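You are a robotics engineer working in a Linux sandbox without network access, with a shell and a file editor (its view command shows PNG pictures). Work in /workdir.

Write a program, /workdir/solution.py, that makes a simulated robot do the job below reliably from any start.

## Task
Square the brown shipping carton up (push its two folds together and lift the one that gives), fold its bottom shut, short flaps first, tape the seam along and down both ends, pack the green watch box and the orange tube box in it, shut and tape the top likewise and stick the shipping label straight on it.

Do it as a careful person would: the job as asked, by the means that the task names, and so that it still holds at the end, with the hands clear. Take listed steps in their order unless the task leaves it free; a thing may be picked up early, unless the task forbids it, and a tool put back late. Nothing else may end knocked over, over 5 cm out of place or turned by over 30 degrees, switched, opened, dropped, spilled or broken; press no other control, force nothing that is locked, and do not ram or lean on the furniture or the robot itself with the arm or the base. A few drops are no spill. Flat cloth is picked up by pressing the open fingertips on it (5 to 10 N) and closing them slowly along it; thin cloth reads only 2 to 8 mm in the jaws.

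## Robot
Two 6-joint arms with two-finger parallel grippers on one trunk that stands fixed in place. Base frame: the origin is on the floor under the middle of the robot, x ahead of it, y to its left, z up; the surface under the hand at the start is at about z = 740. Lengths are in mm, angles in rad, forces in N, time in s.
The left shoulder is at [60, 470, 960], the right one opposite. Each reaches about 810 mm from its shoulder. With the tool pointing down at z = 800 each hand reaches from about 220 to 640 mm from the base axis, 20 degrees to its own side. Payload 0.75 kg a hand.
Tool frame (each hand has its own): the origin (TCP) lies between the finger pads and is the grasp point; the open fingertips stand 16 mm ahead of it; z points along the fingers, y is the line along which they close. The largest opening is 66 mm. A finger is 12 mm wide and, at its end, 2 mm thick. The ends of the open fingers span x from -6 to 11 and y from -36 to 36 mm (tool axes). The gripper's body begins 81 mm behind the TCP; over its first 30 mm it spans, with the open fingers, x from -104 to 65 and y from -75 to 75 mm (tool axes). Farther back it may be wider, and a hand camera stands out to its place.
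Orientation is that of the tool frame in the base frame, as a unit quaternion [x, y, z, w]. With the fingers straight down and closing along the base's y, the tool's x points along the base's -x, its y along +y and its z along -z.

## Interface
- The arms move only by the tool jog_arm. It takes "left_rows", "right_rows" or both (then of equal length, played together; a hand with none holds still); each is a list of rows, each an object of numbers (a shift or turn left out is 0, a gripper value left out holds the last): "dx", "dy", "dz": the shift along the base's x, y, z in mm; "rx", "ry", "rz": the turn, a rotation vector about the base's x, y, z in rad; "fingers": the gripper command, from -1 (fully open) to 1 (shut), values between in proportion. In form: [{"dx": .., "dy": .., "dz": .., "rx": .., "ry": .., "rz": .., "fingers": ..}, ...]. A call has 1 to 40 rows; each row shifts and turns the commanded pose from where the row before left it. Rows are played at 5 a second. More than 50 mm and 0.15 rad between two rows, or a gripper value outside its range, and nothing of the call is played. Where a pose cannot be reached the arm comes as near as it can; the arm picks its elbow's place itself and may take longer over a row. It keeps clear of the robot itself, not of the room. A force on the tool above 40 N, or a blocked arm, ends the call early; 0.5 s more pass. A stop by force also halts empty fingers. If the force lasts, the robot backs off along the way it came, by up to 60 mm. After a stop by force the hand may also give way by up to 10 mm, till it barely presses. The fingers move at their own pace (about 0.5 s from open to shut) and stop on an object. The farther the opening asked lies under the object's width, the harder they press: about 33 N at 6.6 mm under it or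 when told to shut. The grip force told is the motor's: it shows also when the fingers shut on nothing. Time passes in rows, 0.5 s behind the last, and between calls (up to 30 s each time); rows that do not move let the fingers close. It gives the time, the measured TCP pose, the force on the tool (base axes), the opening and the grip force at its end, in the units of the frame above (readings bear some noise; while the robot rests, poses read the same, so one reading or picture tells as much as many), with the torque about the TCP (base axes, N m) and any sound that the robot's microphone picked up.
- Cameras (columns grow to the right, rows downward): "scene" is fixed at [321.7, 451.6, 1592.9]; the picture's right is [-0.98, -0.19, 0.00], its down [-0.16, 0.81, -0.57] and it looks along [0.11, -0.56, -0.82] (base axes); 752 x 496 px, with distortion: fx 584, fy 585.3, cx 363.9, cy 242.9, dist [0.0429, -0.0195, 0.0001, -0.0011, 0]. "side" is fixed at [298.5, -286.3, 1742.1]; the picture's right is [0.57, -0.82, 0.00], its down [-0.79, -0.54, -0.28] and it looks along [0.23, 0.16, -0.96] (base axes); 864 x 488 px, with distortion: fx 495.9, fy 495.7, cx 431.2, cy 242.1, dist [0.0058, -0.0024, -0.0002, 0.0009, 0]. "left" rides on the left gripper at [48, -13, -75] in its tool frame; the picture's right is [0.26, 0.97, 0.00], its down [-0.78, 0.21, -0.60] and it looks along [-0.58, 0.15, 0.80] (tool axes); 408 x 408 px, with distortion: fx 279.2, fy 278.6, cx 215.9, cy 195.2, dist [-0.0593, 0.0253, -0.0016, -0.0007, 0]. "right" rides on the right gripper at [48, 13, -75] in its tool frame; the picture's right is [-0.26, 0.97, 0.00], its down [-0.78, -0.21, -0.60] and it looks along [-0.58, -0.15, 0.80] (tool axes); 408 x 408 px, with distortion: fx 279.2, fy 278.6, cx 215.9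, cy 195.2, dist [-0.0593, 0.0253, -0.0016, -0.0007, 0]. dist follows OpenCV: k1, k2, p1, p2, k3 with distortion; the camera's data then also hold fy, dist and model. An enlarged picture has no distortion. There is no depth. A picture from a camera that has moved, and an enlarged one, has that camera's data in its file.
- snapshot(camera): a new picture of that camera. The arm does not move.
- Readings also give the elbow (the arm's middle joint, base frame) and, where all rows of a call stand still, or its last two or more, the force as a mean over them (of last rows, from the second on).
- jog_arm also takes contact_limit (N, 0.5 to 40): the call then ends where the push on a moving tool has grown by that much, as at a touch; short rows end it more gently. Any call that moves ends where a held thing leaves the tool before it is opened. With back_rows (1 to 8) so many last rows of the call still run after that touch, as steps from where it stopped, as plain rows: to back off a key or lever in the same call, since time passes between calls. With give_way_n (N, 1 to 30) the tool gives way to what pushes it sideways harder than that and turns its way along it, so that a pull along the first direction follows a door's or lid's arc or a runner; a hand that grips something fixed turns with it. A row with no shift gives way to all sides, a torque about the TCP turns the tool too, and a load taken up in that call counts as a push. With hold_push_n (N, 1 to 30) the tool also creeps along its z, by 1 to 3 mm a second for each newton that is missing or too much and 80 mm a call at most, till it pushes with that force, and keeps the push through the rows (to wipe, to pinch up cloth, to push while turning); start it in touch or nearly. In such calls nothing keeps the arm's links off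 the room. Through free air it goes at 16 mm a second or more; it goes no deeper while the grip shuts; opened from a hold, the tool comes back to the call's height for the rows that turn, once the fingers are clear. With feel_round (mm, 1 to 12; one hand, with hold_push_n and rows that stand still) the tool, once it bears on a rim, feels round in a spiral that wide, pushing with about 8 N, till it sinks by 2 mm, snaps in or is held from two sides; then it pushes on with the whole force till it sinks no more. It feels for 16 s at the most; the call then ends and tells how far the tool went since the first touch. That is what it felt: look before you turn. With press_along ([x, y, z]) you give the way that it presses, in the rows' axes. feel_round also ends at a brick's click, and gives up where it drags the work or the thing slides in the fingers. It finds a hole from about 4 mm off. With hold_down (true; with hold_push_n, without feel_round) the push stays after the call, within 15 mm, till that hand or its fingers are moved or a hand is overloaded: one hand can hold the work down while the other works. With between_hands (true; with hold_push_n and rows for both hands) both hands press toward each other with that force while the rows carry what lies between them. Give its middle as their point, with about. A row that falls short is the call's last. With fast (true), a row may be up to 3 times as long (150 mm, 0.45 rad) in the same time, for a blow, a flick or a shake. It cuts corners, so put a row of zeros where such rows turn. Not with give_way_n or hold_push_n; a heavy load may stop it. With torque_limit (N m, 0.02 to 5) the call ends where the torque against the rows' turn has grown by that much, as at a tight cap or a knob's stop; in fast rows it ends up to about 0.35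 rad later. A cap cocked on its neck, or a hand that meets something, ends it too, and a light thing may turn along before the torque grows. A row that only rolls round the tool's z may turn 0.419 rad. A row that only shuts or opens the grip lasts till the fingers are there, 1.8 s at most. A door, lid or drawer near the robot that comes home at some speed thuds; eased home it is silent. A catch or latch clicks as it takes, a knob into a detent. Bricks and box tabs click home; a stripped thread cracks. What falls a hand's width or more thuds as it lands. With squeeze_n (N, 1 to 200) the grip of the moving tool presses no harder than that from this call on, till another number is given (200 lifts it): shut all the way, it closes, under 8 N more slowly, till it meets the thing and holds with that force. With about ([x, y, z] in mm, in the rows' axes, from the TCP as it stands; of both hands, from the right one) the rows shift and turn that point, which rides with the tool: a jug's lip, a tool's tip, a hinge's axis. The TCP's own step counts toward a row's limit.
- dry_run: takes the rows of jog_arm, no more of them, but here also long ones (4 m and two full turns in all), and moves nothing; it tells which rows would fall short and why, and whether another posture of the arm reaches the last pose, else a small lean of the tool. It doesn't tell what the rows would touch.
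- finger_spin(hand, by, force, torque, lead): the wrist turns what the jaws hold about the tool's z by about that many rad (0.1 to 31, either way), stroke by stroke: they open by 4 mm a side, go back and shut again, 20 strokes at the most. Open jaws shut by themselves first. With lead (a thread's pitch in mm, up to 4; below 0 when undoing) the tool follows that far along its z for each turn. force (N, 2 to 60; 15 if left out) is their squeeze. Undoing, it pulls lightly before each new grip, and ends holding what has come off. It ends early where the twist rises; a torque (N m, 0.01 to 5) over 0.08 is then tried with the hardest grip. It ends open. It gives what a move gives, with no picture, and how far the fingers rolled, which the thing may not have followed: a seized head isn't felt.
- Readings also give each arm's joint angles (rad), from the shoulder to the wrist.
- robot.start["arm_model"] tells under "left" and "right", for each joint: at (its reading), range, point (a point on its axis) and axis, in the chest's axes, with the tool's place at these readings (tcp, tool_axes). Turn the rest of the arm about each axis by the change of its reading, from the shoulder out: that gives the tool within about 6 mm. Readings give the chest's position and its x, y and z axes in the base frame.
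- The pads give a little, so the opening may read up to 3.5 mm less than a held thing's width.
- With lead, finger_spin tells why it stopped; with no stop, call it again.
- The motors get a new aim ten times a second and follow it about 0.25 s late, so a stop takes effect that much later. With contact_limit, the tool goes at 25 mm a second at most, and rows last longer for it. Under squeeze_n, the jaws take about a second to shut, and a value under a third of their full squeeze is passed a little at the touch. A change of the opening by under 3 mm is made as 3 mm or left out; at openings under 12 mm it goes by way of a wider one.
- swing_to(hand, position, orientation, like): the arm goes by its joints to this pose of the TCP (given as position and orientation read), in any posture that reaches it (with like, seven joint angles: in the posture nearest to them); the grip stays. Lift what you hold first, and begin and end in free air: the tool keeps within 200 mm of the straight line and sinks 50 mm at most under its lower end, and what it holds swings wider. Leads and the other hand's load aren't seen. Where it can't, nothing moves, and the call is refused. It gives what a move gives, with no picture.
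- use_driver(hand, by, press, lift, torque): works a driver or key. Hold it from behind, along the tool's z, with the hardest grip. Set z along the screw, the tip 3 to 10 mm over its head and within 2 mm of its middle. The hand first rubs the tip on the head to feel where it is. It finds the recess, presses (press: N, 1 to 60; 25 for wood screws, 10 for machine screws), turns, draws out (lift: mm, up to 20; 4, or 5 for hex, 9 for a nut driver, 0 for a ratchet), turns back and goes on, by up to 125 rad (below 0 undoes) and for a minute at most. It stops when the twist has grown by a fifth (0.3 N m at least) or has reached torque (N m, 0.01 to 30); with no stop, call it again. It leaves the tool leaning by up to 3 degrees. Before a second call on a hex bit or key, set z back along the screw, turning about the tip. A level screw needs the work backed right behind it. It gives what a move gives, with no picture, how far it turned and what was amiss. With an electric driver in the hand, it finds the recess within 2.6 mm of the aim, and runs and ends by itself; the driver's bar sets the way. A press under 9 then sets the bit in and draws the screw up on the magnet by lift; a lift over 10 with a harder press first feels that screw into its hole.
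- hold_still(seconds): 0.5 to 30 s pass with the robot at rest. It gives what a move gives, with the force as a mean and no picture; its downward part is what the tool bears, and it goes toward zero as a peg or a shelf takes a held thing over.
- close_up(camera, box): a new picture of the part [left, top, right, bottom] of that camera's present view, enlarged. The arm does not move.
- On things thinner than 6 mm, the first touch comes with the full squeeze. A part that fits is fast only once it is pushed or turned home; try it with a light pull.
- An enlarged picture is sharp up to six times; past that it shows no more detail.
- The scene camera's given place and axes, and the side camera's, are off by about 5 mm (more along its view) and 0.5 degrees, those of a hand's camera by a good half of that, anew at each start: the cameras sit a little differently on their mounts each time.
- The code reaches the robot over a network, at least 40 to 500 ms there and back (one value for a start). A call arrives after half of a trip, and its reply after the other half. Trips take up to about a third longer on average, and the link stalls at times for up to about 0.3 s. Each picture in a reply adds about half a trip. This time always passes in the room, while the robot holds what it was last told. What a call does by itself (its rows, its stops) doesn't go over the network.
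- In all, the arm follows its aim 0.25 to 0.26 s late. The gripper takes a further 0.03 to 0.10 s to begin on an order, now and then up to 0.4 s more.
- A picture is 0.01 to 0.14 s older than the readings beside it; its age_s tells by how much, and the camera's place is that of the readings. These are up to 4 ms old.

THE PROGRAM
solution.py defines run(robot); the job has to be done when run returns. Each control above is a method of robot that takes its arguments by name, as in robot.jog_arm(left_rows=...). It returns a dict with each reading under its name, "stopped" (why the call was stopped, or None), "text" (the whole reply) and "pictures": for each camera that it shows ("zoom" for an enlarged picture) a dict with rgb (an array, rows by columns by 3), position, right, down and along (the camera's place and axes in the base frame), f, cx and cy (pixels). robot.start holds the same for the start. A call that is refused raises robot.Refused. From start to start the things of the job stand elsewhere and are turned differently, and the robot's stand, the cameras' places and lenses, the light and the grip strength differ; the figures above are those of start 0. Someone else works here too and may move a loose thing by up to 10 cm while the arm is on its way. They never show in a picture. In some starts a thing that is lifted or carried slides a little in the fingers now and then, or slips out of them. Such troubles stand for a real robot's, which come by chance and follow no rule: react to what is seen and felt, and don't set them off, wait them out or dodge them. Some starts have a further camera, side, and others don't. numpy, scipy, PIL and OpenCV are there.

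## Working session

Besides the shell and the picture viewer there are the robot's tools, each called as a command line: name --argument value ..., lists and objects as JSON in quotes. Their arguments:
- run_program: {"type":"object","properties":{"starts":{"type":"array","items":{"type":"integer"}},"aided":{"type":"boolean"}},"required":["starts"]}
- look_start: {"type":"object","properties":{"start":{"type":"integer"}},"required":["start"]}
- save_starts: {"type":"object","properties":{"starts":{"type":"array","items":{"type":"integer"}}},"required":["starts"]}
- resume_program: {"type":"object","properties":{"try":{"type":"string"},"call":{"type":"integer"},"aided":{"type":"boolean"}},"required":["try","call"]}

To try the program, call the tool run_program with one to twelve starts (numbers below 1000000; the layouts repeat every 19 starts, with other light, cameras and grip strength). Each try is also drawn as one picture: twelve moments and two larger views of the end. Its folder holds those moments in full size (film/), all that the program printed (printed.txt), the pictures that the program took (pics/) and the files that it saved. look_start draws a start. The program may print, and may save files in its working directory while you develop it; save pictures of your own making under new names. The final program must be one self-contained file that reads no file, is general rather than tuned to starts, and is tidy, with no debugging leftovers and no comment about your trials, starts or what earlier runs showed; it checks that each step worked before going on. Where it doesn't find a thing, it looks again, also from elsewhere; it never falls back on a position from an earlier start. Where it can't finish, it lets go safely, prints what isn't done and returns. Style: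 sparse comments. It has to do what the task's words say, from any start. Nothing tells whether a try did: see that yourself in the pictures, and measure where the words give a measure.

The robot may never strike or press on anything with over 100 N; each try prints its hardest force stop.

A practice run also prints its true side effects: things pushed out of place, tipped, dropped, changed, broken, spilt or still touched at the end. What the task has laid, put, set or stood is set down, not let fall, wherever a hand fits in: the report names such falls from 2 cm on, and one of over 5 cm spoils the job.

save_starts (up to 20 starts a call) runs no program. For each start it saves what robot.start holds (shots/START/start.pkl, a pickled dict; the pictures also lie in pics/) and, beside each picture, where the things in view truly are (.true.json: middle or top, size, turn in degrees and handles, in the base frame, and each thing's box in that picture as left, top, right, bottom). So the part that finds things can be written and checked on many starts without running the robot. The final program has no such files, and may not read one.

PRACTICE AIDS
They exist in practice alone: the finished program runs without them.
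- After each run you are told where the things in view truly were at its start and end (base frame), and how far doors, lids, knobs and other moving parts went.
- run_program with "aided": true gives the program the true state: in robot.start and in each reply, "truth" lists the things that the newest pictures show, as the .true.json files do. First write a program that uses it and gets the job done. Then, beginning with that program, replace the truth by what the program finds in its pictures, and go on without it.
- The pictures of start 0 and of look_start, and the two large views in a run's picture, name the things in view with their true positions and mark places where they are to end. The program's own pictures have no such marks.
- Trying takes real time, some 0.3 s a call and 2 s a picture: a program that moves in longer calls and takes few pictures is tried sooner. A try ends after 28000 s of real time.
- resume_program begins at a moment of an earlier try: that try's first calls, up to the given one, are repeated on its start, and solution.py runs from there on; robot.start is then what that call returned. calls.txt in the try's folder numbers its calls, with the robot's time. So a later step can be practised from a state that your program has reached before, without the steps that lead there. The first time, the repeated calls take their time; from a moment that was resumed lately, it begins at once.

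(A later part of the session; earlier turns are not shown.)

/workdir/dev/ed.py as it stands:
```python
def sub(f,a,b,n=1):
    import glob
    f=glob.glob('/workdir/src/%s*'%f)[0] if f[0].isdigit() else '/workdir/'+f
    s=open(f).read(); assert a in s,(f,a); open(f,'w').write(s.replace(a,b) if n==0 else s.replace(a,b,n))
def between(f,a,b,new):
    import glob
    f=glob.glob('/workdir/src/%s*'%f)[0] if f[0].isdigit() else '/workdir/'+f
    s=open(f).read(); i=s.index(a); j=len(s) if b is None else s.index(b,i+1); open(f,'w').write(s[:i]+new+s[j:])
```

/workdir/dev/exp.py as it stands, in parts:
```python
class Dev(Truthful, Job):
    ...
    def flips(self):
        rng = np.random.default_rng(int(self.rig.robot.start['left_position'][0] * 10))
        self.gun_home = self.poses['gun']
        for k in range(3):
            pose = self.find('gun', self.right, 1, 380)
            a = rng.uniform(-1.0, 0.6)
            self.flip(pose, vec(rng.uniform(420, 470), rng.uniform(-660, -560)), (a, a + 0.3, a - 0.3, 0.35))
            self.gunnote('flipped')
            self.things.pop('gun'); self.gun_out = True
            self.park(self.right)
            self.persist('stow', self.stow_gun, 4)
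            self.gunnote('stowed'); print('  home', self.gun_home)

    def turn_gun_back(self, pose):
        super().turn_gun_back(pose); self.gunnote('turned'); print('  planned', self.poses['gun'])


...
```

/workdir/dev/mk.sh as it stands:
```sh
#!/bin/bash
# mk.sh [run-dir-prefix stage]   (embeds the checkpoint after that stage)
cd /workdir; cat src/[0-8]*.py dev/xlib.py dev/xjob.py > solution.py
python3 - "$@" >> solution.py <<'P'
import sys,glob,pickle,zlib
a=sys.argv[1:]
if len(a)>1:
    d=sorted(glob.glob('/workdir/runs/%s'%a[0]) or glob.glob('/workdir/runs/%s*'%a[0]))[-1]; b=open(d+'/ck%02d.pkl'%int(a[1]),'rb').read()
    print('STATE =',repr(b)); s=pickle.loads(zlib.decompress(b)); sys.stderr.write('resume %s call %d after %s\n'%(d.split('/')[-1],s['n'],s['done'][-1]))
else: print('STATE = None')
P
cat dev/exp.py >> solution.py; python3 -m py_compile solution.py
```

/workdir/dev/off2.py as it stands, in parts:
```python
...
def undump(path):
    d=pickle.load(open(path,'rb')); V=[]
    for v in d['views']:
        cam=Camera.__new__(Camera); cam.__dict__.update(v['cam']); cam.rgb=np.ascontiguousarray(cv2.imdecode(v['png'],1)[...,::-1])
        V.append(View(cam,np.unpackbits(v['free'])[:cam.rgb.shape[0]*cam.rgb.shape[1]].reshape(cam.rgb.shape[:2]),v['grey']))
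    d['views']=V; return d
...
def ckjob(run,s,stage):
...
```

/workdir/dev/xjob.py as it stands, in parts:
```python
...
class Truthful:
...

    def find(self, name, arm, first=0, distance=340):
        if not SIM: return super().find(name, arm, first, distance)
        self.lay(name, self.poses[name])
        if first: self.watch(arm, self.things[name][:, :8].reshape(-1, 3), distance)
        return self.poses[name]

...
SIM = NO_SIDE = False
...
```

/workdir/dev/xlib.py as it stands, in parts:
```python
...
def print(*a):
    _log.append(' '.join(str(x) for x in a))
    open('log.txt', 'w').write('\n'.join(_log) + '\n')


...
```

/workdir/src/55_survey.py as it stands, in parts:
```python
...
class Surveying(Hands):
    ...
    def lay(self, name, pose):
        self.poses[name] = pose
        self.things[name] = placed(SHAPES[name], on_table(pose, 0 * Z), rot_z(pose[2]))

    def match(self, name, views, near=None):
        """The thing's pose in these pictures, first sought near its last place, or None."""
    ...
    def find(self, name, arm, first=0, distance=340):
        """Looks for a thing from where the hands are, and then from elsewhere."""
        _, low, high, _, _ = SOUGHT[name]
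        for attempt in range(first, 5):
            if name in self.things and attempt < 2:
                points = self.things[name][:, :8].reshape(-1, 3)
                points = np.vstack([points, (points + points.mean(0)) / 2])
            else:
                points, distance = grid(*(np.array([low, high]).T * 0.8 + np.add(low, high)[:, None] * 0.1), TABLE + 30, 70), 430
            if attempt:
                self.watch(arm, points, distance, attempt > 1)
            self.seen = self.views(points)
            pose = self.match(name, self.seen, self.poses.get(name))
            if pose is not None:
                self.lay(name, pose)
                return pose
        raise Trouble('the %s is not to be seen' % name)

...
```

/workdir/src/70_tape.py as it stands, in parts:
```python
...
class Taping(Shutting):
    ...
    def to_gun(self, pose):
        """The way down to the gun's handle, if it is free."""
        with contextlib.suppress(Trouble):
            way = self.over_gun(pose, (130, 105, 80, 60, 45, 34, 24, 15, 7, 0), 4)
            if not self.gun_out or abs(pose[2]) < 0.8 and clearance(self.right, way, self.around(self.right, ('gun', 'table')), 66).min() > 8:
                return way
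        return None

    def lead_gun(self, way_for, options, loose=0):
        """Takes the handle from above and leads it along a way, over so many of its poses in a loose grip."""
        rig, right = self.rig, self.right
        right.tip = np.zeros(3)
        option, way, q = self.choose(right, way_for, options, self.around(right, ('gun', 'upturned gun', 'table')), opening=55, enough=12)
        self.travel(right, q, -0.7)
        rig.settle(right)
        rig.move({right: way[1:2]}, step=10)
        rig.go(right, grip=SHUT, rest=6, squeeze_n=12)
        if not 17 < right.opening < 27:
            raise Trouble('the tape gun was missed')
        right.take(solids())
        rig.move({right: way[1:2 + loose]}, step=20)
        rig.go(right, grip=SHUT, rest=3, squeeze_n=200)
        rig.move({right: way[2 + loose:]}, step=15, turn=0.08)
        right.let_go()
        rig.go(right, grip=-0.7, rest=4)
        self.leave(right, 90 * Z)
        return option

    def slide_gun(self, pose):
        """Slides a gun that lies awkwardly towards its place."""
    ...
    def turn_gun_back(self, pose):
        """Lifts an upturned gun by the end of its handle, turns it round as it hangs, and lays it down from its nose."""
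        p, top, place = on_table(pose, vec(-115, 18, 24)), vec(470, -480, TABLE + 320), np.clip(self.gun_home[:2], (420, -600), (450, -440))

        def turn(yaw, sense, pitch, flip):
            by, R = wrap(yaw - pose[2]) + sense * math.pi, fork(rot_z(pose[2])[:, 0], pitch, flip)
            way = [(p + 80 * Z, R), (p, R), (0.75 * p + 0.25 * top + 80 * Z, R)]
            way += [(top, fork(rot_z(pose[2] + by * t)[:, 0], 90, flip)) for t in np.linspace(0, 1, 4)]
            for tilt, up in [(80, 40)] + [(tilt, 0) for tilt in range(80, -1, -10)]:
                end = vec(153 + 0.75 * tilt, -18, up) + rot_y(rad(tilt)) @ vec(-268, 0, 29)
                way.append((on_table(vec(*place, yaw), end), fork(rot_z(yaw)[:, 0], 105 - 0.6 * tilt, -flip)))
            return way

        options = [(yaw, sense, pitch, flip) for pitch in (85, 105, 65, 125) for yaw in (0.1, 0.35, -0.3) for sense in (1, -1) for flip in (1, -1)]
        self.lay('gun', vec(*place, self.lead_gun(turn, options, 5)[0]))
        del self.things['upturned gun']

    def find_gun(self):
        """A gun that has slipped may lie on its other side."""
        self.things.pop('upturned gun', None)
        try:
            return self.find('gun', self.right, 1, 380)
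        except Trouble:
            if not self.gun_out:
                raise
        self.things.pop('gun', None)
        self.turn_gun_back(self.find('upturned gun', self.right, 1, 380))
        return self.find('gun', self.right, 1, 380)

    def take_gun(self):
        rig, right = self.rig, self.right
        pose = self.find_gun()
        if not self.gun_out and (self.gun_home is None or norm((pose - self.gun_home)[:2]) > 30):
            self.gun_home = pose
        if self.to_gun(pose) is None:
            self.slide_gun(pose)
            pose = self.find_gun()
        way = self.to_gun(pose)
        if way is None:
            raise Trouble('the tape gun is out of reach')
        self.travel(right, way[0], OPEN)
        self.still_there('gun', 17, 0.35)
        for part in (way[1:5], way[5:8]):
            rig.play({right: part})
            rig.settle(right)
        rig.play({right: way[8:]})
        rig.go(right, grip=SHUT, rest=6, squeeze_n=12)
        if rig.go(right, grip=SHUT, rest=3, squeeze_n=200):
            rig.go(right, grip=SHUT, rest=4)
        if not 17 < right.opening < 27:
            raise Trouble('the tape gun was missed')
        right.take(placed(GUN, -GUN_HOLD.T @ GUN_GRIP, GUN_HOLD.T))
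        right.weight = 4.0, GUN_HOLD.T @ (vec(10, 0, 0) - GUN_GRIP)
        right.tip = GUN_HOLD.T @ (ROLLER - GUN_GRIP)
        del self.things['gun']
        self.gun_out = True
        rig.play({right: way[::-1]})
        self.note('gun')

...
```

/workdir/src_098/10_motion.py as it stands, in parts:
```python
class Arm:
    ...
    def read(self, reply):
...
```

run_program --starts '[122,117,3]' --aided true

```text
start 122: the program ran to its end; ended at 584 s after 314 calls; force stops 0; side effects: none; picture: runs/099_start122/film.png
truly, at the start (base frame, mm): brown shipping carton middle [408.0, -348.0, 742.0], turned 68.0 degrees; green watch box middle [324.0, 153.0, 770.0], turned -9.0 degrees; brown shipping carton inside top [452.0, -366.0, 818.0], turned 68.0 degrees; orange tube box middle [456.0, 17.0, 768.0], turned -176.0 degrees; shipping label middle [566.0, 10.0, 815.0], turned -83.0 degrees; brown shipping carton left top flap middle [316.0, -344.0, 748.0], turned to 0.0 degrees (shut 90.0, open 0.0); brown shipping carton front top flap middle [323.0, -315.0, 742.0], turned to 0.0 degrees (shut 90.0, open 0.0); brown shipping carton left wall middle [397.0, -376.0, 748.0], turned to 2.0 degrees (shut 90.0, open 0.0); brown shipping carton back top flap middle [378.0, -175.0, 751.0], turned to 0.0 degrees (shut 90.0, open 0.0); brown shipping carton back wall middle [463.0, -209.0, 751.0], turned to 178.0 degrees (shut 90.0, open 0.0); brown shipping carton left bottom flap middle [478.0, -408.0, 748.0], turned to 0.0 degrees (shut 90.0, open 0.0); brown shipping carton right top flap middle [393.0, -149.0, 744.0], turned to -0.0 degrees (shut 90.0, open 0.0); brown shipping carton front bottom flap middle [493.0, -382.0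, 742.0], turned to 0.0 degrees (shut 90.0, open 0.0); brown shipping carton right wall middle [474.0, -181.0, 744.0], turned to 2.0 degrees (shut 90.0, open 0.0); brown shipping carton back bottom flap middle [548.0, -242.0, 751.0], turned to 0.0 degrees (shut 90.0, open 0.0); brown shipping carton right bottom flap middle [556.0, -213.0, 744.0], turned to -0.0 degrees (shut 90.0, open 0.0)
truly, at the end (base frame, mm): brown shipping carton middle [374.0, -328.0, 742.0], turned 55.0 degrees; green watch box middle [324.0, 153.0, 770.0], turned -9.0 degrees; brown shipping carton inside top [413.0, -355.0, 818.0], turned 55.0 degrees; orange tube box middle [456.0, 17.0, 768.0], turned -176.0 degrees; shipping label middle [566.0, 10.0, 815.0], turned -83.0 degrees; red tape gun middle [460.0, -628.0, 769.0], turned 2.0 degrees; brown shipping carton left bottom flap middle [428.0, -403.0, 748.0], turned to 0.3 degrees (shut 90.0, open 0.0); brown shipping carton front bottom flap middle [449.0, -381.0, 742.0], turned to 0.0 degrees (shut 90.0, open 0.0); brown shipping carton left wall middle [357.0, -353.0, 748.0], turned to 2.0 degrees (shut 90.0, open 0.0); yellow t-shirt middle [685.0, -810.0, 771.0], its own corners (two of the hem, then the upper outer ends) [[602.0, -798.0, 742.0], [682.0, -784.0, 741.0], [707.0, -903.0, 741.0], [623.0, -729.0, 743.0]], the middle of its top edge [782.0, -851.0, 742.0], 18% lying open; brown shipping carton left top flap middle [285.0, -302.0, 748.0], turned to 0.0 degrees (shut 90.0, open 0.0); brown shipping carton front top flap middle [300.0, -276.0, 742.0], turned to 0.0 degrees (shut 90.0, open 0.0); brown shipping carton back bottom flap middle [535.0, -258.0, 751.0], turned to 0.0 degrees (shut 90.0, open 0.0)
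truly, parts that move: brown shipping carton left top flap turns from 90 (shut) to 0 (open) degrees: 0 at the start, 0 to 0 on the way, 0 at the end; brown shipping carton front top flap turns from 90 (shut) to 0 (open) degrees: 0 at the start, 0 to 0 on the way, 0 at the end; brown shipping carton left wall turns from 90 (shut) to 0 (open) degrees: 2 at the start, 2 to 2 on the way, 2 at the end; brown shipping carton back top flap turns from 90 (shut) to 0 (open) degrees: 0 at the start, 0 to 0 on the way, 0 at the end; brown shipping carton back wall turns from 90 (shut) to 0 (open) degrees: 178 at the start, 178 to 178 on the way, 178 at the end; brown shipping carton left bottom flap turns from 90 (shut) to 0 (open) degrees: 0 at the start, 0 to 0.3 on the way, 0.3 at the end; brown shipping carton right top flap turns from 90 (shut) to 0 (open) degrees: -0 at the start, -0 to -0 on the way, -0 at the end; brown shipping carton front bottom flap turns from 90 (shut) to 0 (open) degrees: 0 at the start, 0 to 0 on the way, 0 at the end

start 117: the program ran to its end; ended at 594 s after 289 calls; force stops 1, the hardest at 42 N; side effects: none; picture: runs/099_start117/film.png
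truly, at the start (base frame, mm): brown shipping carton middle [448.0, -181.0, 742.0], turned -62.0 degrees; green watch box middle [355.0, 156.0, 770.0], turned 29.0 degrees; brown shipping carton inside top [406.0, -203.0, 818.0], turned -62.0 degrees; orange tube box middle [484.0, 79.0, 768.0], turned -121.0 degrees; shipping label middle [621.0, 72.0, 815.0], turned -90.0 degrees; brown shipping carton left bottom flap middle [357.0, -195.0, 748.0], turned to 0.0 degrees (shut 90.0, open 0.0); brown shipping carton front bottom flap middle [367.0, -223.0, 742.0], turned to 0.0 degrees (shut 90.0, open 0.0); brown shipping carton left wall middle [434.0, -154.0, 748.0], turned to 2.0 degrees (shut 90.0, open 0.0); brown shipping carton back bottom flap middle [437.0, -356.0, 751.0], turned to 0.0 degrees (shut 90.0, open 0.0); brown shipping carton back wall middle [518.0, -313.0, 751.0], turned to 178.0 degrees (shut 90.0, open 0.0); brown shipping carton left top flap middle [511.0, -113.0, 748.0], turned to 0.0 degrees (shut 90.0, open 0.0); brown shipping carton front top flap middle [529.0, -138.0, 742.0], turned to 0.0 degrees (shut 90.0, open 0.0); order board middle [425.0, 120.0, 744.0], turned -106.0 degrees; brown shipping carton back top flap middle [599.0, -271.0, 751.0], turned to 0.0 degrees (shut 90.0, open 0.0)
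truly, at the end (base frame, mm): brown shipping carton middle [452.0, -171.0, 742.0], turned -67.0 degrees; green watch box middle [355.0, 156.0, 770.0], turned 29.0 degrees; brown shipping carton inside top [408.0, -190.0, 818.0], turned -67.0 degrees; orange tube box middle [484.0, 79.0, 768.0], turned -121.0 degrees; shipping label middle [621.0, 72.0, 815.0], turned -90.0 degrees; red tape gun middle [485.0, -577.0, 769.0], turned 12.0 degrees; brown shipping carton back bottom flap middle [426.0, -345.0, 751.0], turned to 0.3 degrees (shut 90.0, open 0.0); brown shipping carton back wall middle [510.0, -309.0, 751.0], turned to 178.0 degrees (shut 90.0, open 0.0); yellow t-shirt middle [733.0, -750.0, 775.0], its own corners (two of the hem, then the upper outer ends) [[653.0, -734.0, 742.0], [729.0, -727.0, 741.0], [750.0, -848.0, 741.0], [673.0, -676.0, 743.0]], the middle of its top edge [826.0, -803.0, 742.0], 17% lying open; brown shipping carton back top flap middle [594.0, -274.0, 751.0], turned to 0.0 degrees (shut 90.0, open 0.0); brown shipping carton front bottom flap middle [368.0, -207.0, 742.0], turned to 0.0 degrees (shut 90.0, open 0.0); order board middle [425.0, 120.0, 744.0], turned -106.0 degrees
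truly, parts that move: brown shipping carton left bottom flap turns from 90 (shut) to 0 (open) degrees: 0 at the start, 0 to 0 on the way, 0 at the end; brown shipping carton front bottom flap turns from 90 (shut) to 0 (open) degrees: 0 at the start, 0 to 0 on the way, 0 at the end; brown shipping carton left wall turns from 90 (shut) to 0 (open) degrees: 2 at the start, 2 to 2 on the way, 2 at the end; brown shipping carton back bottom flap turns from 90 (shut) to 0 (open) degrees: 0 at the start, 0 to 0.3 on the way, 0.3 at the end; brown shipping carton back wall turns from 90 (shut) to 0 (open) degrees: 178 at the start, 178 to 178 on the way, 178 at the end; brown shipping carton left top flap turns from 90 (shut) to 0 (open) degrees: 0 at the start, 0 to 0 on the way, 0 at the end; brown shipping carton front top flap turns from 90 (shut) to 0 (open) degrees: 0 at the start, 0 to 0 on the way, 0 at the end; brown shipping carton back top flap turns from 90 (shut) to 0 (open) degrees: 0 at the start, 0 to 0 on the way, 0 at the end

start 3: the program ran to its end; ended at 493 s after 226 calls; force stops 0; side effects: none; picture: runs/099_start3/film.png
truly, at the start (base frame, mm): brown shipping carton middle [448.0, -181.0, 742.0], turned -62.0 degrees; green watch box middle [355.0, 156.0, 770.0], turned 29.0 degrees; brown shipping carton inside top [406.0, -203.0, 818.0], turned -62.0 degrees; orange tube box middle [484.0, 79.0, 768.0], turned -121.0 degrees; shipping label middle [621.0, 72.0, 815.0], turned -90.0 degrees; brown shipping carton left bottom flap middle [357.0, -195.0, 748.0], turned to 0.0 degrees (shut 90.0, open 0.0); brown shipping carton front bottom flap middle [367.0, -223.0, 742.0], turned to 0.0 degrees (shut 90.0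, open 0.0); brown shipping carton left wall middle [434.0, -154.0, 748.0], turned to 2.0 degrees (shut 90.0, open 0.0); order board middle [425.0, 120.0, 744.0], turned -106.0 degrees; brown shipping carton back bottom flap middle [437.0, -356.0, 751.0], turned to 0.0 degrees (shut 90.0, open 0.0); brown shipping carton left top flap middle [511.0, -113.0, 748.0], turned to 0.0 degrees (shut 90.0, open 0.0); brown shipping carton front top flap middle [529.0, -138.0, 742.0], turned to 0.0 degrees (shut 90.0, open 0.0); brown shipping carton back wall middle [518.0, -313.0, 751.0], turned to 178.0 degrees (shut 90.0, open 0.0); brown shipping carton right bottom flap middle [455.0, -381.0, 744.0], turned to -0.0 degrees (shut 90.0, open 0.0); brown shipping carton right wall middle [532.0, -340.0, 744.0], turned to 2.0 degrees (shut 90.0, open 0.0); brown shipping carton back top flap middle [599.0, -271.0, 751.0], turned to 0.0 degrees (shut 90.0, open 0.0)
truly, at the end (base frame, mm): brown shipping carton middle [451.0, -176.0, 742.0], turned -64.0 degrees; green watch box middle [355.0, 156.0, 770.0], turned 29.0 degrees; brown shipping carton inside top [408.0, -197.0, 818.0], turned -64.0 degrees; orange tube box middle [484.0, 79.0, 768.0], turned -121.0 degrees; shipping label middle [621.0, 72.0, 815.0], turned -90.0 degrees; brown shipping carton left bottom flap middle [359.0, -187.0, 748.0], turned to 0.0 degrees (shut 90.0, open 0.0); brown shipping carton front bottom flap middle [368.0, -216.0, 742.0], turned to 0.3 degrees (shut 90.0, open 0.0); brown shipping carton back bottom flap middle [433.0, -351.0, 752.0], turned to -1.0 degrees (shut 90.0, open 0.0); red tape gun middle [300.0, -518.0, 769.0], turned -47.0 degrees; brown shipping carton right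 bottom flap middle [450.0, -377.0, 745.0], turned to 1.1 degrees (shut 90.0, open 0.0); brown shipping carton left wall middle [438.0, -149.0, 748.0], turned to 2.0 degrees (shut 90.0, open 0.0); order board middle [425.0, 120.0, 744.0], turned -106.0 degrees; brown shipping carton back wall middle [516.0, -312.0, 751.0], turned to 178.0 degrees (shut 90.0, open 0.0)
truly, parts that move: brown shipping carton left bottom flap turns from 90 (shut) to 0 (open) degrees: 0 at the start, 0 to 0 on the way, 0 at the end; brown shipping carton front bottom flap turns from 90 (shut) to 0 (open) degrees: 0 at the start, 0 to 0.3 on the way, 0.3 at the end; brown shipping carton left wall turns from 90 (shut) to 0 (open) degrees: 2 at the start, 2 to 2 on the way, 2 at the end; brown shipping carton back bottom flap turns from 90 (shut) to 0 (open) degrees: 0 at the start, -1 to 0.1 on the way, -1 at the end; brown shipping carton left top flap turns from 90 (shut) to 0 (open) degrees: 0 at the start, 0 to 0 on the way, 0 at the end; brown shipping carton front top flap turns from 90 (shut) to 0 (open) degrees: 0 at the start, 0 to 0 on the way, 0 at the end; brown shipping carton back wall turns from 90 (shut) to 0 (open) degrees: 178 at the start, 178 to 178 on the way, 178 at the end; brown shipping carton right bottom flap turns from 90 (shut) to 0 (open) degrees: -0 at the start, -0 to 1.1 on the way, 1.1 at the end
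```

```bash
cd /workdir; for s in 122 117 3; do echo "#### $s"; sed -n '/== 1/,$p' runs/099_start$s/log.txt | grep -v "^gun\|hand z\|roller\|MOVED upt" | cut -c1-170; done
```

```text
#### 122
== 1 flip t=154 calls 77 cpu 18
  match gun     [ 464 -627]    4 views 2 clear 0.67 shown 2.0 like 0.91 err [-1  2] 0
  choose right turn room 12.0 (-0.8935539668522361, 1, 85, 1) [-0.59  0.17  2.11  0.11  0.85 -0.69]
  MOVED gun [-11. 143.] yaw -81 tilt 97 z 925.0 t=168
  MOVED gun [ 20. -53.] yaw -51 tilt 149 z 837.0 t=180
  MOVED gun [-22.   5.] yaw -50 tilt 176 z 767.0 t=188
  GUN flipped [ 445. -619.  768.] -50 174 t=196 F [ 1. -0. -3.] op 56.0
  match gun     [ 449 -657]   -7 views 3 clear -0.02 shown 2.0 like -0.94 err [  4 -40] 44
  match gun     [ 342 -307] -114 views 3 clear 0.03 shown 0.0 like 0.00 err [-104  311] -63
  match gun     [ 431 -658]   -7 views 3 clear 0.06 shown 1.7 like -0.74 err [-14 -41] 44
  match gun     [ 340 -304] -102 views 3 clear 0.13 shown 0.1 like 0.00 err [-105  313] -51
  match gun     [ 431 -658]   -7 views 3 clear 0.05 shown 1.8 like -0.65 err [-14 -41] 45
  match gun     [ 348 -414]  105 views 3 clear 0.13 shown 1.5 like -0.02 err [-97 202] 156
  match gun     [ 431 -657]   -7 views 3 clear 0.06 shown 1.5 like -0.56 err [-14 -42] 44
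  match gun     [ 332 -314] -104 views 3 clear 0.16 shown 0.1 like 0.00 err [-113  302] -52
  match upturned gun [ 446 -616]  -52 views 3 clear 0.52 shown 2.6 like 0.75 err [-1 -2] -1
  choose right turn room 12.0 (0.35, -1, 85, 1) [-0.11  0.17  2.14 -0.05  0.84  0.89]
  GUN turned [ 459. -597.  769.] 21 0 t=251 F [-0.  0. -3.] op 55.6
  planned [ 450.   -600.      0.35]
  match gun     [ 458 -596]   21 views 3 clear 0.62 shown 2.3 like 0.44 err [-1  1] 0
  match gun     [ 457 -598]   20 views 3 clear 0.60 shown 1.4 like 1.00 err [-3 -1] -1
  GUN stowed [ 464. -627.  769.] 3 0 t=292 F [ 2. -1. -1.] op 65.5
  home [ 463.62 -627.      0.07]
  match gun     [ 463 -626]    3 views 2 clear 0.65 shown 2.0 like 1.00 err [0 1] 1
  choose right turn room 12.0 (0.35, -1, 85, 1) [-0.59  0.17  2.12  0.11  0.85 -0.68]
  MOVED gun [ 22. 139.] yaw 104 tilt 91 z 923.0 t=313
  MOVED gun [  8. 129.] yaw 21 tilt 91 z 923.0 t=322
  MOVED gun [ 7. 72.] yaw 21 tilt 173 z 784.0 t=326
  MOVED gun [-5. 67.] yaw 21 tilt 176 z 767.0 t=335
  GUN flipped [ 457. -556.  767.] 21 175 t=340 F [ 1.  1. -2.] op 56.0
  match gun     [ 463 -607]   11 views 3 clear -0.06 shown 2.3 like -0.61 err [  8 -51] -9
  match gun     [ 353 -312] -116 views 3 clear 0.10 shown 0.0 like 0.00 err [-101  243] -136
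  match gun     [ 461 -606]   10 views 3 clear -0.09 shown 1.9 like -0.55 err [  7 -53] -10
  match gun     [ 360 -360]  134 views 3 clear 0.49 shown 0.1 like 0.00 err [-93 193] 114
  match gun     [ 461 -606]   11 views 3 clear -0.10 shown 2.3 like -0.61 err [  8 -54] -8
  match gun     [ 340 -291] -111 views 3 clear 0.22 shown 0.1 like 0.00 err [-113  261] -130
  match gun     [ 454 -602]    4 views 3 clear -0.10 shown 2.0 like -0.67 err [  2 -52] -16
  match gun     [ 333 -312] -104 views 3 clear 0.18 shown 0.1 like 0.00 err [-119  238] -124
  match upturned gun [ 426 -640]  -41 views 3 clear -0.10 shown 2.1 like -0.40 err [-26 -91] -60
  match upturned gun [ 450 -547]   18 views 3 clear 0.48 shown 2.1 like 0.75 err [-2  2] -2
  choose right turn room 12.0 (0.1, 1, 85, -1) [-0.38  0.05  2.31  0.12  0.78  2.42]
  GUN turned [ 447. -599.  769.] 7 0 t=403 F [ 0.  0. -2.] op 55.6
  planned [ 450.  -600.     0.1]
  match gun     [ 446 -599]    7 views 3 clear 0.66 shown 2.3 like 0.98 err [-1  0] -0
  match gun     [ 445 -599]    6 views 3 clear 0.63 shown 1.3 like 0.98 err [-2  0] -0
  GUN stowed [ 467. -628.  769.] 3 0 t=441 F [ 2. -2. -2.] op 66.1
  home [ 463.62 -627.      0.07]
  match gun     [ 465 -628]    2 views 2 clear 0.64 shown 2.0 like 0.99 err [-2  0] -1
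  choose right turn room 12.0 (0.3129946513136214, -1, 85, 1) [-0.59  0.17  2.12  0.11  0.85 -0.65]
  MOVED gun [ 25. 158.] yaw 81 tilt 102 z 927.0 t=460
  MOVED gun [ 23. 135.] yaw 20 tilt 102 z 927.0 t=472
  MOVED gun [29. 42.] yaw 18 tilt 168 z 795.0 t=473
  MOVED gun [ 8. 35.] yaw 18 tilt 176 z 767.0 t=482
  MOVED gun [ 8. 37.] yaw 18 tilt 175 z 767.0 t=484
  GUN flipped [ 472. -591.  767.] 18 176 t=488 F [-0. -0. -3.] op 55.6
  match gun     [ 471 -640]    3 views 3 clear -0.11 shown 1.9 like -0.56 err [  0 -52] -14
  match gun     [ 334 -300] -105 views 3 clear 0.31 shown 0.1 like -0.01 err [-137  288] -122
  match gun     [ 473 -630]  -10 views 3 clear 0.00 shown 2.0 like -0.55 err [  3 -43] -28
  match gun     [ 341 -315] -108 views 3 clear 0.00 shown 0.0 like 0.00 err [-129  272] -126
  match gun     [ 469 -640]    4 views 3 clear -0.10 shown 2.2 like -0.60 err [  0 -54] -13
  match gun     [ 334 -300] -105 views 3 clear 0.30 shown 0.1 like -0.01 err [-135  286] -121
  match gun     [ 473 -628]  -10 views 3 clear -0.05 shown 1.8 like -0.56 err [  4 -41] -27
  match gun     [ 275 -628] -168 views 3 clear 0.31 shown 1.4 like -0.00 err [-194  -41] 175
  match upturned gun [ 474 -580]   17 views 3 clear 0.38 shown 2.2 like 0.94 err [5 6] 0
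  match upturned gun [ 469 -584]   16 views 3 clear 0.51 shown 2.2 like 0.98 err [0 3] -0
  choose right turn room 12.0 (0.1, 1, 85, -1) [-0.45  0.13  2.2   0.12  0.82  2.37]
  GUN turned [ 444. -601.  769.] 6 0 t=549 F [ 0.  0. -3.] op 55.6
  planned [ 450.  -600.     0.1]
  match gun     [ 443 -601]    6 views 3 clear 0.67 shown 2.3 like 0.96 err [-1  1] 1
  match gun     [ 441 -600]    3 views 3 clear 0.52 shown 1.3 like 0.99 err [-3  1] -3
  GUN stowed [ 465. -627.  769.] 3 0 t=584 F [ 2. -1. -1.] op 66.1
  home [ 463.62 -627.      0.07]
== end t=584 calls 314 cpu 40
#### 117
== 1 flip t=103 calls 46 cpu 12
  match gun     [ 483 -569]   13 views 3 clear 0.65 shown 2.5 like 0.99 err [2 1] 1
  choose right turn room 12.0 (0.5003624108337403, -1, 85, 1) [-0.44  0.19  2.09  0.04  0.84 -0.8 ]
  MOVED gun [-1. 81.] yaw 90 tilt 94 z 928.0 t=119
  MOVED gun [-10.  72.] yaw 36 tilt 94 z 928.0 t=128
  MOVED gun [-12.  -9.] yaw 30 tilt 176 z 767.0 t=141
  NOTE stopped in row 6 (right hand): the force on the tool passed its limit at 42 N (the readings are from after the stop); the commanded pose is now the measured one
  GUN flipped [ 469. -575.  767.] 30 174 t=147 F [-1.  0. -3.] op 55.8
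  match gun     [ 472 -579]    4 views 3 clear 0.22 shown 2.3 like -0.05 err [ 5 -6] -25
  match gun     [ 295 -662] -153 views 3 clear 0.34 shown 1.6 like 0.13 err [-172  -89] 178
  match gun     [ 471 -579]    4 views 3 clear 0.24 shown 2.0 like -0.07 err [ 5 -7] -25
  match gun     [ 377 -219]   96 views 3 clear 0.13 shown 0.1 like 0.00 err [-89 353] 67
  match gun     [ 469 -574]    5 views 3 clear 0.23 shown 2.5 like -0.11 err [ 4 -2] -24
  match gun     [ 743 -813]   43 views 3 clear 0.04 shown 0.2 like 0.96 err [ 277 -240] 14
  match gun     [ 469 -574]    4 views 3 clear 0.19 shown 2.5 like -0.12 err [ 5 -3] -25
  match gun     [ 732 -818]   37 views 3 clear 0.09 shown 0.2 like 1.00 err [ 268 -247] 8
  match upturned gun [ 467 -567]   29 views 3 clear 0.58 shown 2.6 like 0.94 err [3 5] 1
  choose right turn room 12.0 (0.1, 1, 85, -1) [-0.46  0.16  2.16  0.07  0.82  2.04]
  GUN turned [ 442. -572.  769.] 6 0 t=217 F [-0.  1. -2.] op 55.8
  planned [ 450.   -568.88    0.1 ]
  match gun     [ 443 -571]    6 views 3 clear 0.64 shown 2.4 like 0.99 err [1 1] 0
  match gun     [ 444 -567]   -1 views 3 clear 0.47 shown 1.5 like 1.00 err [1 5] -7
  GUN stowed [ 486. -569.  769.] 13 0 t=264 F [ 2. -1. -2.] op 65.9
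  home [ 483.12 -568.88    0.23]
  match gun     [ 487 -568]   14 views 3 clear 0.66 shown 2.5 like 1.00 err [1 0] 1
  choose right turn room 12.0 (-0.8943258636554262, 1, 85, 1) [-0.44  0.21  2.08  0.04  0.84 -0.81]
  MOVED gun [-29.  72.] yaw -53 tilt 100 z 929.0 t=285
  MOVED gun [  4. -91.] yaw -51 tilt 151 z 833.0 t=295
  MOVED gun [-35. -40.] yaw -51 tilt 176 z 767.0 t=304
  GUN flipped [ 454. -607.  767.] -51 175 t=312 F [ 0. -0. -2.] op 55.8
  match gun     [ 515 -595]   26 views 3 clear -0.10 shown 2.4 like -0.85 err [61 10] 78
  match gun     [ 452 -607]  -70 views 3 clear 0.23 shown 2.7 like -0.05 err [-2 -2] -18
  match gun     [ 520 -598]   26 views 3 clear -0.11 shown 2.4 like -0.85 err [64  6] 78
  match gun     [ 383 -210]   92 views 3 clear 0.40 shown 0.1 like 0.00 err [-72 394] 144
  match gun     [ 520 -601]   25 views 3 clear -0.11 shown 2.4 like -0.84 err [62  1] 77
  match gun     [ 383 -210]   92 views 3 clear 0.44 shown 0.1 like 0.00 err [-75 392] 144
  match gun     [ 519 -598]   26 views 3 clear -0.11 shown 2.1 like -0.87 err [60  2] 78
  match gun     [ 731 -819]   35 views 3 clear 0.05 shown 0.3 like 1.00 err [ 271 -219] 87
  match upturned gun [ 456 -592]   17 views 3 clear -0.04 shown 2.4 like -0.53 err [-2  7] 70
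  match upturned gun [ 461 -598]  -51 views 3 clear 0.47 shown 2.7 like 0.84 err [3 1] 2
  choose right turn room 12.0 (0.35, -1, 85, 1) [-0.04  0.2   2.1  -0.13  0.83  0.85]
  MOVED gun [13.  5.] yaw 21 tilt 0 z 769.0 t=380
  GUN turned [ 463. -564.  769.] 21 0 t=380 F [-1.  1. -2.] op 55.8
  planned [ 450.   -568.88    0.35]
  match gun     [ 464 -563]   21 views 3 clear 0.64 shown 2.5 like 1.00 err [1 1] 0
  match gun     [ 463 -561]   14 views 3 clear 0.48 shown 1.4 like 0.98 err [-1  3] -7
  GUN stowed [ 484. -570.  769.] 13 0 t=424 F [ 2. -0. -2.] op 65.9
  home [ 483.12 -568.88    0.23]
  match gun     [ 485 -569]   14 views 3 clear 0.66 shown 2.5 like 0.99 err [1 1] 1
  choose right turn room 12.0 (-0.05370923839407504, 1, 85, -1) [-0.44  0.2   2.08  0.04  0.84  2.33]
  MOVED gun [-32.  80.] yaw -54 tilt 98 z 931.0 t=444
  MOVED gun [-22.  72.] yaw -3 tilt 98 z 931.0 t=453
  MOVED gun [ 13. -62.] yaw -3 tilt 158 z 818.0 t=457
  MOVED gun [-30. -58.] yaw -3 tilt 176 z 767.0 t=466
  GUN flipped [ 455. -624.  767.] -3 174 t=473 F [-1.  0. -2.] op 55.8
  match gun     [ 474 -579]    2 views 3 clear 0.07 shown 2.3 like -0.52 err [20 44] 5
  match gun     [ 379 -212]   94 views 3 clear 0.54 shown 0.1 like 0.00 err [-75 411] 97
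  match gun     [ 463 -555]   12 views 3 clear 0.07 shown 2.2 like -0.47 err [ 9 65] 15
  match gun     [ 728 -818]   34 views 3 clear 0.07 shown 0.3 like 1.00 err [ 274 -198] 37
  match gun     [ 474 -577]    2 views 3 clear 0.07 shown 2.3 like -0.52 err [19 42] 6
  match gun     [ 379 -212]   94 views 3 clear 0.55 shown 0.1 like 0.00 err [-75 407] 98
  match gun     [ 473 -573]    2 views 3 clear 0.05 shown 2.5 like -0.57 err [20 43] 6
  match gun     [ 716 -828]   34 views 3 clear 0.07 shown 0.3 like 0.99 err [ 263 -212] 38
  match upturned gun [ 467 -599]  -39 views 3 clear -0.05 shown 2.8 like -0.09 err [15 18] -35
  match upturned gun [ 455 -615]   -4 views 3 clear 0.60 shown 2.1 like 0.97 err [3 2] 0
  choose right turn room 12.0 (0.35, -1, 85, 1) [-0.41  0.09  2.26  0.01  0.75 -0.45]
  MOVED gun [16.  6.] yaw 20 tilt 0 z 769.0 t=545
  GUN turned [ 466. -563.  769.] 20 0 t=545 F [ 1.  0. -3.] op 55.8
  planned [ 450.   -568.88    0.35]
  match gun     [ 468 -563]   20 views 3 clear 0.66 shown 2.3 like 0.96 err [1 0] 0
  match gun     [ 466 -559]   14 views 3 clear 0.48 shown 1.4 like 0.98 err [0 4] -6
  GUN stowed [ 485. -573.  769.] 12 0 t=593 F [ 2. -3. -4.] op 65.9
  home [ 483.12 -568.88    0.23]
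== end t=593 calls 289 cpu 33
#### 3
== 1 flip t=105 calls 45 cpu 12
  match gun     [ 481 -576]   13 views 3 clear 0.64 shown 2.4 like 0.70 err [3 0] 2
  choose right turn room 12.0 (-0.8511412669260296, 1, 85, 1) [-0.44  0.2   2.09  0.04  0.84 -0.82]
  MOVED gun [-20.  84.] yaw -35 tilt 99 z 930.0 t=119
  MOVED gun [  37. -136.] yaw -42 tilt 176 z 767.0 t=129
  NOTE stopped in row 36 (right hand): the held thing left the tool; the commanded pose is now the measured one
Trying again to flip: something slipped out of the right hand.
TROUBLE something slipped out of the right hand
trouble    t=138 L [ 298  380 1080] [1 0 0] R [ 474 -692  970] [ 3 -2  2] op 66.0 0.0 lw=2 rw=2 [array([ 447.13, -183.15,  742.  ]), -62.24702734665401, 0]
  match gun     [ 514 -591]   18 views 3 clear -0.12 shown 2.1 like -0.86 err [ -4 121] 60
  match gun     [ 236 -858]  -97 views 3 clear 0.46 shown 0.0 like 0.00 err [-282 -146] -55
  match gun     [ 514 -582]    4 views 3 clear -0.12 shown 2.3 like -0.79 err [ -4 129] 46
  match gun     [ 635 -823]  -36 views 3 clear 0.22 shown 1.0 like 0.16 err [ 117 -112] 7
  match gun     [ 512 -584]    3 views 3 clear -0.12 shown 2.3 like -0.79 err [ -5 127] 45
  match gun     [ 401 -276]   96 views 3 clear 0.11 shown 0.1 like 0.00 err [-116  435] 138
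  match gun     [ 506 -580]    8 views 3 clear -0.12 shown 2.2 like -0.86 err [-12 131] 50
  match gun     [ 391 -261]   96 views 3 clear 0.09 shown 0.1 like 0.00 err [-127  450] 139
Trying again to flip: the gun is not to be seen.
TROUBLE the gun is not to be seen
trouble    t=168 L [ 298  380 1080] [1 0 0] R [ 422 -701 1005] [0 0 1] op 66.0 65.6 lw=2 rw=2 [array([ 447.13, -183.15,  742.  ]), -62.24702734665401, 0]
  match gun     [ 510 -583]    1 views 3 clear -0.11 shown 2.3 like -0.80 err [ -8 128] 44
  match gun     [ 227 -873] -188 views 3 clear 0.00 shown 0.0 like 0.00 err [-290 -161] -146
  match gun     [ 511 -589]    4 views 3 clear -0.12 shown 2.3 like -0.81 err [ -7 123] 46
  match gun     [ 385 -243]   96 views 3 clear 0.14 shown 0.1 like 0.00 err [-133  469] 138
  match gun     [ 512 -588]    1 views 3 clear -0.12 shown 2.3 like -0.81 err [ -6 123] 44
  match gun     [ 385 -251]  -60 views 3 clear 0.14 shown 0.1 like 0.00 err [-133  461] -17
  match gun     [ 509 -582]    1 views 3 clear -0.12 shown 2.3 like -0.80 err [ -9 129] 44
  match gun     [ 407 -298]  -56 views 3 clear 0.09 shown 0.1 like 0.00 err [-111  413] -14
Trying again to flip: the gun is not to be seen.
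TROUBLE the gun is not to be seen
trouble    t=200 L [ 298  380 1080] [1 0 0] R [ 261 -526 1083] [ 2 -1  0] op 66.0 65.6 lw=2 rw=2 [array([ 447.13, -183.15,  742.  ]), -62.24702734665401, 0]
  match gun     [ 496 -578]    1 views 3 clear -0.11 shown 2.0 like -0.80 err [-22 134] 44
  match gun     [ 251 -766]   62 views 3 clear 0.22 shown 0.0 like 0.00 err [-267  -55] 105
  match gun     [ 509 -582]    1 views 3 clear -0.09 shown 2.3 like -0.80 err [ -9 129] 44
  match gun     [ 653 -796]   57 views 3 clear 0.04 shown 0.3 like 1.00 err [135 -85] 100
  match gun     [ 510 -586]    2 views 3 clear -0.12 shown 1.7 like -0.82 err [ -8 125] 44
  match gun     [ 382 -589]  140 views 3 clear 0.41 shown 1.3 like 0.38 err [-136  123] -178
  choose right turn room 12.0 (-0.8511412669260296, -1, 85, 1) [-0.38  0.59  1.44 -0.01  1.25 -2.92]
  MOVED gun [ 136. -123.] yaw -42 tilt 176 z 767.0 t=221
  MOVED gun [84. 84.] yaw -55 tilt 95 z 963.0 t=238
  MOVED gun [  84. -119.] yaw -48 tilt 131 z 868.0 t=245
  MOVED gun [ 15. -43.] yaw -48 tilt 176 z 767.0 t=254
  GUN flipped [ 399. -630.  767.] -48 176 t=262 F [-0.  0. -3.] op 55.8
  match gun     [ 399 -586]  136 views 3 clear 0.14 shown 1.7 like -0.73 err [-2 41] -175
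  match gun     [ 397 -259]   93 views 3 clear 0.12 shown 0.1 like -0.02 err [ -4 368] 143
  match gun     [ 376 -574]  130 views 3 clear 0.04 shown 2.0 like -0.61 err [-26  50] 180
  match gun     [ 287 -633]  150 views 3 clear 0.10 shown 0.8 like 0.05 err [-115   -9] -161
  match gun     [ 394 -594]  136 views 3 clear 0.01 shown 2.2 like -0.68 err [-11  28] -175
  match gun     [ 251 -873]   56 views 3 clear 0.00 shown 0.0 like 0.00 err [-153 -251] 106
  match gun     [ 385 -565]  136 views 3 clear 0.11 shown 2.1 like -0.67 err [-20  55] -174
  match gun     [ 386 -240]   94 views 3 clear 0.11 shown 0.1 like 0.00 err [-19 380] 144
  match upturned gun [ 408 -621]  -50 views 3 clear 0.58 shown 2.1 like 0.95 err [ 2 -2] 1
  choose right turn room 12.0 (0.35, -1, 85, 1) [-0.11  0.07  2.3  -0.12  0.76  0.73]
  GUN turned [ 460. -572.  769.] 22 0 t=344 F [ 0.  0. -2.] op 55.8
  planned [ 450.   -576.      0.35]
  match gun     [ 462 -572]   22 views 3 clear 0.64 shown 2.3 like 1.00 err [2 0] 0
  match gun     [ 461 -567]   14 views 3 clear 0.46 shown 1.6 like 0.97 err [0 5] -8
  GUN stowed [ 482. -576.  769.] 13 0 t=392 F [ 3. -1. -1.] op 65.6
  home [ 481.25 -576.      0.23]
  match gun     [ 484 -576]   14 views 3 clear 0.66 shown 2.4 like 1.00 err [1 0] 1
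  choose right turn room 12.0 (-0.9682888470240838, 1, 85, -1) [-0.44  0.21  2.08  0.04  0.84  2.33]
  MOVED gun [-37.  96.] yaw -43 tilt 94 z 935.0 t=416
  MOVED gun [-127.   97.] yaw -38 tilt 58 z 804.0 t=425
  NOTE stopped in row 3 (right hand): the held thing left the tool; the commanded pose is now the measured one
Trying again to flip: something slipped out of the right hand.
TROUBLE something slipped out of the right hand
trouble    t=426 L [ 298  380 1081] [ 0  0 -1] R [ 470 -480 1057] [-3  0 -2] op 66.0 0.0 bbf=-1 lw=2 rw=2 [array([ 450.15, -178.17,  742.  ]), -64.24702734665401, 0]
  MOVED gun [-186.   57.] yaw -47 tilt 0 z 769.0 t=426
  match gun     [ 512 -606]   22 views 3 clear -0.08 shown 1.9 like -1.00 err [215 -86] 69
  match gun     [ 300 -520]  -48 views 3 clear 0.63 shown 1.5 like 0.52 err [3 0] -1
  choose right turn room -8.9 (-0.8511412669260296, 1, 125, 1) [-0.23  0.05  2.48  0.32  1.21  0.29]
     pose 0 [ 210.   -446.55  848.  ] q [-0.23  0.05  2.48  0.32  1.21  0.29] room 0.61 part 0 gap 60.0 to [ 824.56 -243.43  765.  ] trunk 3 -8.9
     pose 1 [ 210.   -446.55  768.  ] q [-0.23  0.37  2.5   0.4   0.91  0.13] room 0.60 part 0 gap 60.0 to [ 824.56 -243.43  765.  ] trunk 3 -8.9
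Trying again to flip: the right hand has no room.
TROUBLE the right hand has no room
trouble    t=432 L [ 298  380 1081] [1 0 0] R [ 371 -479 1042] [0 0 2] op 66.0 66.0 bbf=-1 lw=2 rbf=1 rw=2 [array([ 450.15, -178.17,  742.  ]), -64.24702734665401, 0]
  match gun     [ 300 -519]  -47 views 3 clear 0.60 shown 2.8 like 0.58 err [2 1] -0
  choose right turn room -9.5 (-0.8511412669260296, 1, 125, 1) [-0.23  0.05  2.49  0.32  1.21  0.28]
     pose 0 [ 209.09 -446.46  848.  ] q [-0.23  0.05  2.49  0.32  1.21  0.28] room 0.61 part 0 gap 60.0 to [ 824.56 -243.43  765.  ] trunk 3 -9.5
     pose 1 [ 209.09 -446.46  768.  ] q [-0.23  0.37  2.5   0.4   0.9   0.13] room 0.60 part 0 gap 60.0 to [ 824.56 -243.43  765.  ] trunk 3 -9.5
Trying again to flip: the right hand has no room.
TROUBLE the right hand has no room
trouble    t=441 L [ 298  380 1081] [-1  1  0] R [ 317 -452 1061] [3 0 1] op 66.0 66.0 bbf=-1 lw=2 rbf=1 rw=2 [array([ 450.15, -178.17,  742.  ]), -64.24702734665401, 0]
  match gun     [ 300 -519]  -48 views 3 clear 0.61 shown 2.8 like 0.50 err [2 0] -0
  choose right turn room -9.4 (-0.8511412669260296, 1, 125, 1) [-0.23  0.05  2.49  0.32  1.21  0.28]
     pose 0 [ 209.27 -446.61  848.  ] q [-0.23  0.05  2.49  0.32  1.21  0.28] room 0.61 part 0 gap 60.0 to [ 824.56 -243.43  765.  ] trunk 3 -9.4
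     pose 1 [ 209.27 -446.61  768.  ] q [-0.23  0.37  2.5   0.4   0.9   0.13] room 0.60 part 0 gap 60.0 to [ 824.56 -243.43  765.  ] trunk 3 -9.4
Trying again to flip: the right hand has no room.
TROUBLE the right hand has no room
trouble    t=452 L [ 298  380 1081] [ 0  1 -1] R [ 308 -485 1100] [3 1 1] op 66.0 66.0 bbf=-1 lw=2 rbf=1 rw=2 [array([ 450.15, -178.17,  742.  ]), -64.24702734665401, 0]
  match gun     [ 300 -519]  -48 views 3 clear 0.58 shown 2.8 like 0.61 err [2 0] -0
  choose right turn room -9.4 (-0.8511412669260296, 1, 125, 1) [-0.23  0.05  2.49  0.32  1.21  0.28]
     pose 0 [ 209.27 -446.61  848.  ] q [-0.23  0.05  2.49  0.32  1.21  0.28] room 0.61 part 0 gap 60.0 to [ 824.56 -243.43  765.  ] trunk 3 -9.4
     pose 1 [ 209.27 -446.61  768.  ] q [-0.23  0.37  2.5   0.4   0.9   0.13] room 0.60 part 0 gap 60.0 to [ 824.56 -243.43  765.  ] trunk 3 -9.4
Trying again to flip: the right hand has no room.
TROUBLE the right hand has no room
trouble    t=464 L [ 298  380 1081] [-1  1 -1] R [ 329 -458 1010] [2 0 2] op 66.0 66.0 bbf=-1 lw=2 rbf=1 rw=2 [array([ 450.15, -178.17,  742.  ]), -64.24702734665401, 0]
  match gun     [ 300 -519]  -47 views 3 clear 0.62 shown 2.8 like 0.51 err [2 1] -0
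  choose right turn room -9.9 (-0.8511412669260296, 1, 125, 1) [-0.23  0.05  2.49  0.32  1.21  0.28]
     pose 0 [ 208.72 -446.46  848.  ] q [-0.23  0.05  2.49  0.32  1.21  0.28] room 0.61 part 0 gap 60.0 to [ 824.56 -243.43  765.  ] trunk 3 -9.9
     pose 1 [ 208.72 -446.46  768.  ] q [-0.23  0.37  2.5   0.4   0.9   0.13] room 0.60 part 0 gap 60.0 to [ 824.56 -243.43  765.  ] trunk 3 -9.9
Trying again to flip: the right hand has no room.
TROUBLE the right hand has no room
trouble    t=476 L [ 298  380 1081] [0 0 0] R [ 262 -483 1050] [ 1 -1  1] op 66.0 66.0 bbf=-1 lw=2 rbf=1 rw=2 [array([ 450.15, -178.17,  742.  ]), -64.24702734665401, 0]
  match gun     [ 300 -520]  -48 views 3 clear 0.61 shown 2.8 like 0.58 err [ 2 -1] -1
  choose right turn room -9.7 (-0.8511412669260296, 1, 125, 1) [-0.23  0.05  2.49  0.32  1.21  0.28]
     pose 0 [ 209.25 -446.93  848.  ] q [-0.23  0.05  2.49  0.32  1.21  0.28] room 0.61 part 0 gap 60.0 to [ 824.56 -243.43  765.  ] trunk 3 -9.7
     pose 1 [ 209.25 -446.93  768.  ] q [-0.23  0.37  2.5   0.4   0.9   0.13] room 0.60 part 0 gap 60.0 to [ 824.56 -243.43  765.  ] trunk 3 -9.7
GAVE UP the right hand has no room
trouble    t=485 L [ 298  380 1081] [ 0 -1  0] R [ 225 -449 1066] [2 1 0] op 66.0 66.0 bbf=-1 lw=2 rbf=1 rw=2 [array([ 450.15, -178.17,  742.  ]), -64.24702734665401, 0]
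```

```bash
cd /workdir; python3 - <<'P'
exec(open('dev/ed.py').read())
sub('55','''    def find(self, name, arm, first=0, distance=340):
        """Looks for a thing from where the hands are, and then from elsewhere."""''','''    def find(self, name, arm, first=0, distance=340, forms=()):
        """Looks for a thing, also in these other forms, from where the hands are, and then from elsewhere."""''')
sub('55','''            pose = self.match(name, self.seen, self.poses.get(name))
            if pose is not None:
                self.lay(name, pose)
                return pose
''','''            for form in (*forms, name):
                pose = self.match(form, self.seen, self.poses.get(form))
                if pose is not None:
                    self.lay(form, pose)
                    return pose
''')
between('70',"    def find_gun(self):","    def take_gun(self):",'''    def find_gun(self):
        """A gun that has slipped may lie on its other side."""
        if self.gun_out:
            self.things.pop('gun', None)
        pose = self.find('gun', self.right, 1, 380, ['upturned gun'] * self.gun_out)
        if 'upturned gun' in self.things:
            self.things['gun'] = self.things.pop('upturned gun')
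            self.turn_gun_back(pose)
            pose = self.find('gun', self.right, 1, 380)
        return pose

''')
sub('70',"        del self.things['upturned gun']\n","")
sub('70',"('gun', 'upturned gun', 'table')","('gun', 'table')")
sub('70',"""            self.slide_gun(pose)
            pose = self.find_gun()
""","""            self.slide_gun(pose)
            pose = self.find('gun', right, 1, 380)
""")
sub('dev/xjob.py',"""    def find(self, name, arm, first=0, distance=340):
        if not SIM: return super().find(name, arm, first, distance)""","""    def find(self, name, arm, first=0, distance=340, forms=()):
        if not SIM: return super().find(name, arm, first, distance, forms)""")
P
cat > dev/gunmatch.py <<'P'
exec(open('/workdir/dev/off2.py').read())
# upturned model on all dumps of a normally lying gun, and both on flipped
import random
fs=sorted(glob.glob('/workdir/runs/09[6-9]*/d*gun.pkl')); random.seed(2); random.shuffle(fs)
job=ckjob(98,122,0); job.things={}; job.poses={}; job.carton=None
res=[]
job.matched=lambda name,views,pose,clear,shown,like: res.append((round(clear,2),round(shown,1),round(like,2)))
n=0; bad=0; top=[]
for f in fs[int(sys.argv[1])::2][:60]:
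    d=undump(f); t=d['TR'].get('red tape gun')
    if not t or t.get('tilt',0)>20: continue
    res.clear(); p=job.match('upturned gun',d['views']); n+=1; top.append(res[-1])
    if p is not None: bad+=1; print('FALSE',f,res)
print(n,bad,sorted([r for r in top if r[1]>0.4])[-6:])
P
(OMP_NUM_THREADS=1 python3 dev/gunmatch.py 0 & OMP_NUM_THREADS=1 python3 dev/gunmatch.py 1; wait)
```

```text
23 0 [(np.float64(0.26), np.float64(2.5), np.float64(0.29)), (np.float64(0.27), np.float64(1.5), np.float64(0.35)), (np.float64(0.28), np.float64(1.3), np.float64(0.38)), (np.float64(0.29), np.float64(1.7), np.float64(0.43)), (np.float64(0.33), np.float64(1.0), np.float64(0.41)), (np.float64(0.37), np.float64(1.5), np.float64(0.3))]
25 0 [(np.float64(0.34), np.float64(1.7), np.float64(0.27)), (np.float64(0.34), np.float64(1.7), np.float64(0.51)), (np.float64(0.34), np.float64(2.0), np.float64(0.52)), (np.float64(0.35), np.float64(1.9), np.float64(0.24)), (np.float64(0.4), np.float64(1.8), np.float64(0.83)), (np.float64(0.42), np.float64(1.9), np.float64(0.49))]
```

```bash
cd /workdir; sed -i 's/for k in range(3):/for k in range(2):/; s/a = rng.uniform(-1.0, 0.6)/a = rng.uniform(-1.4, 1.2)/' dev/exp_flip.py; cp dev/exp_flip.py dev/exp.py; dev/mk.sh
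```

```text
(no output)
```

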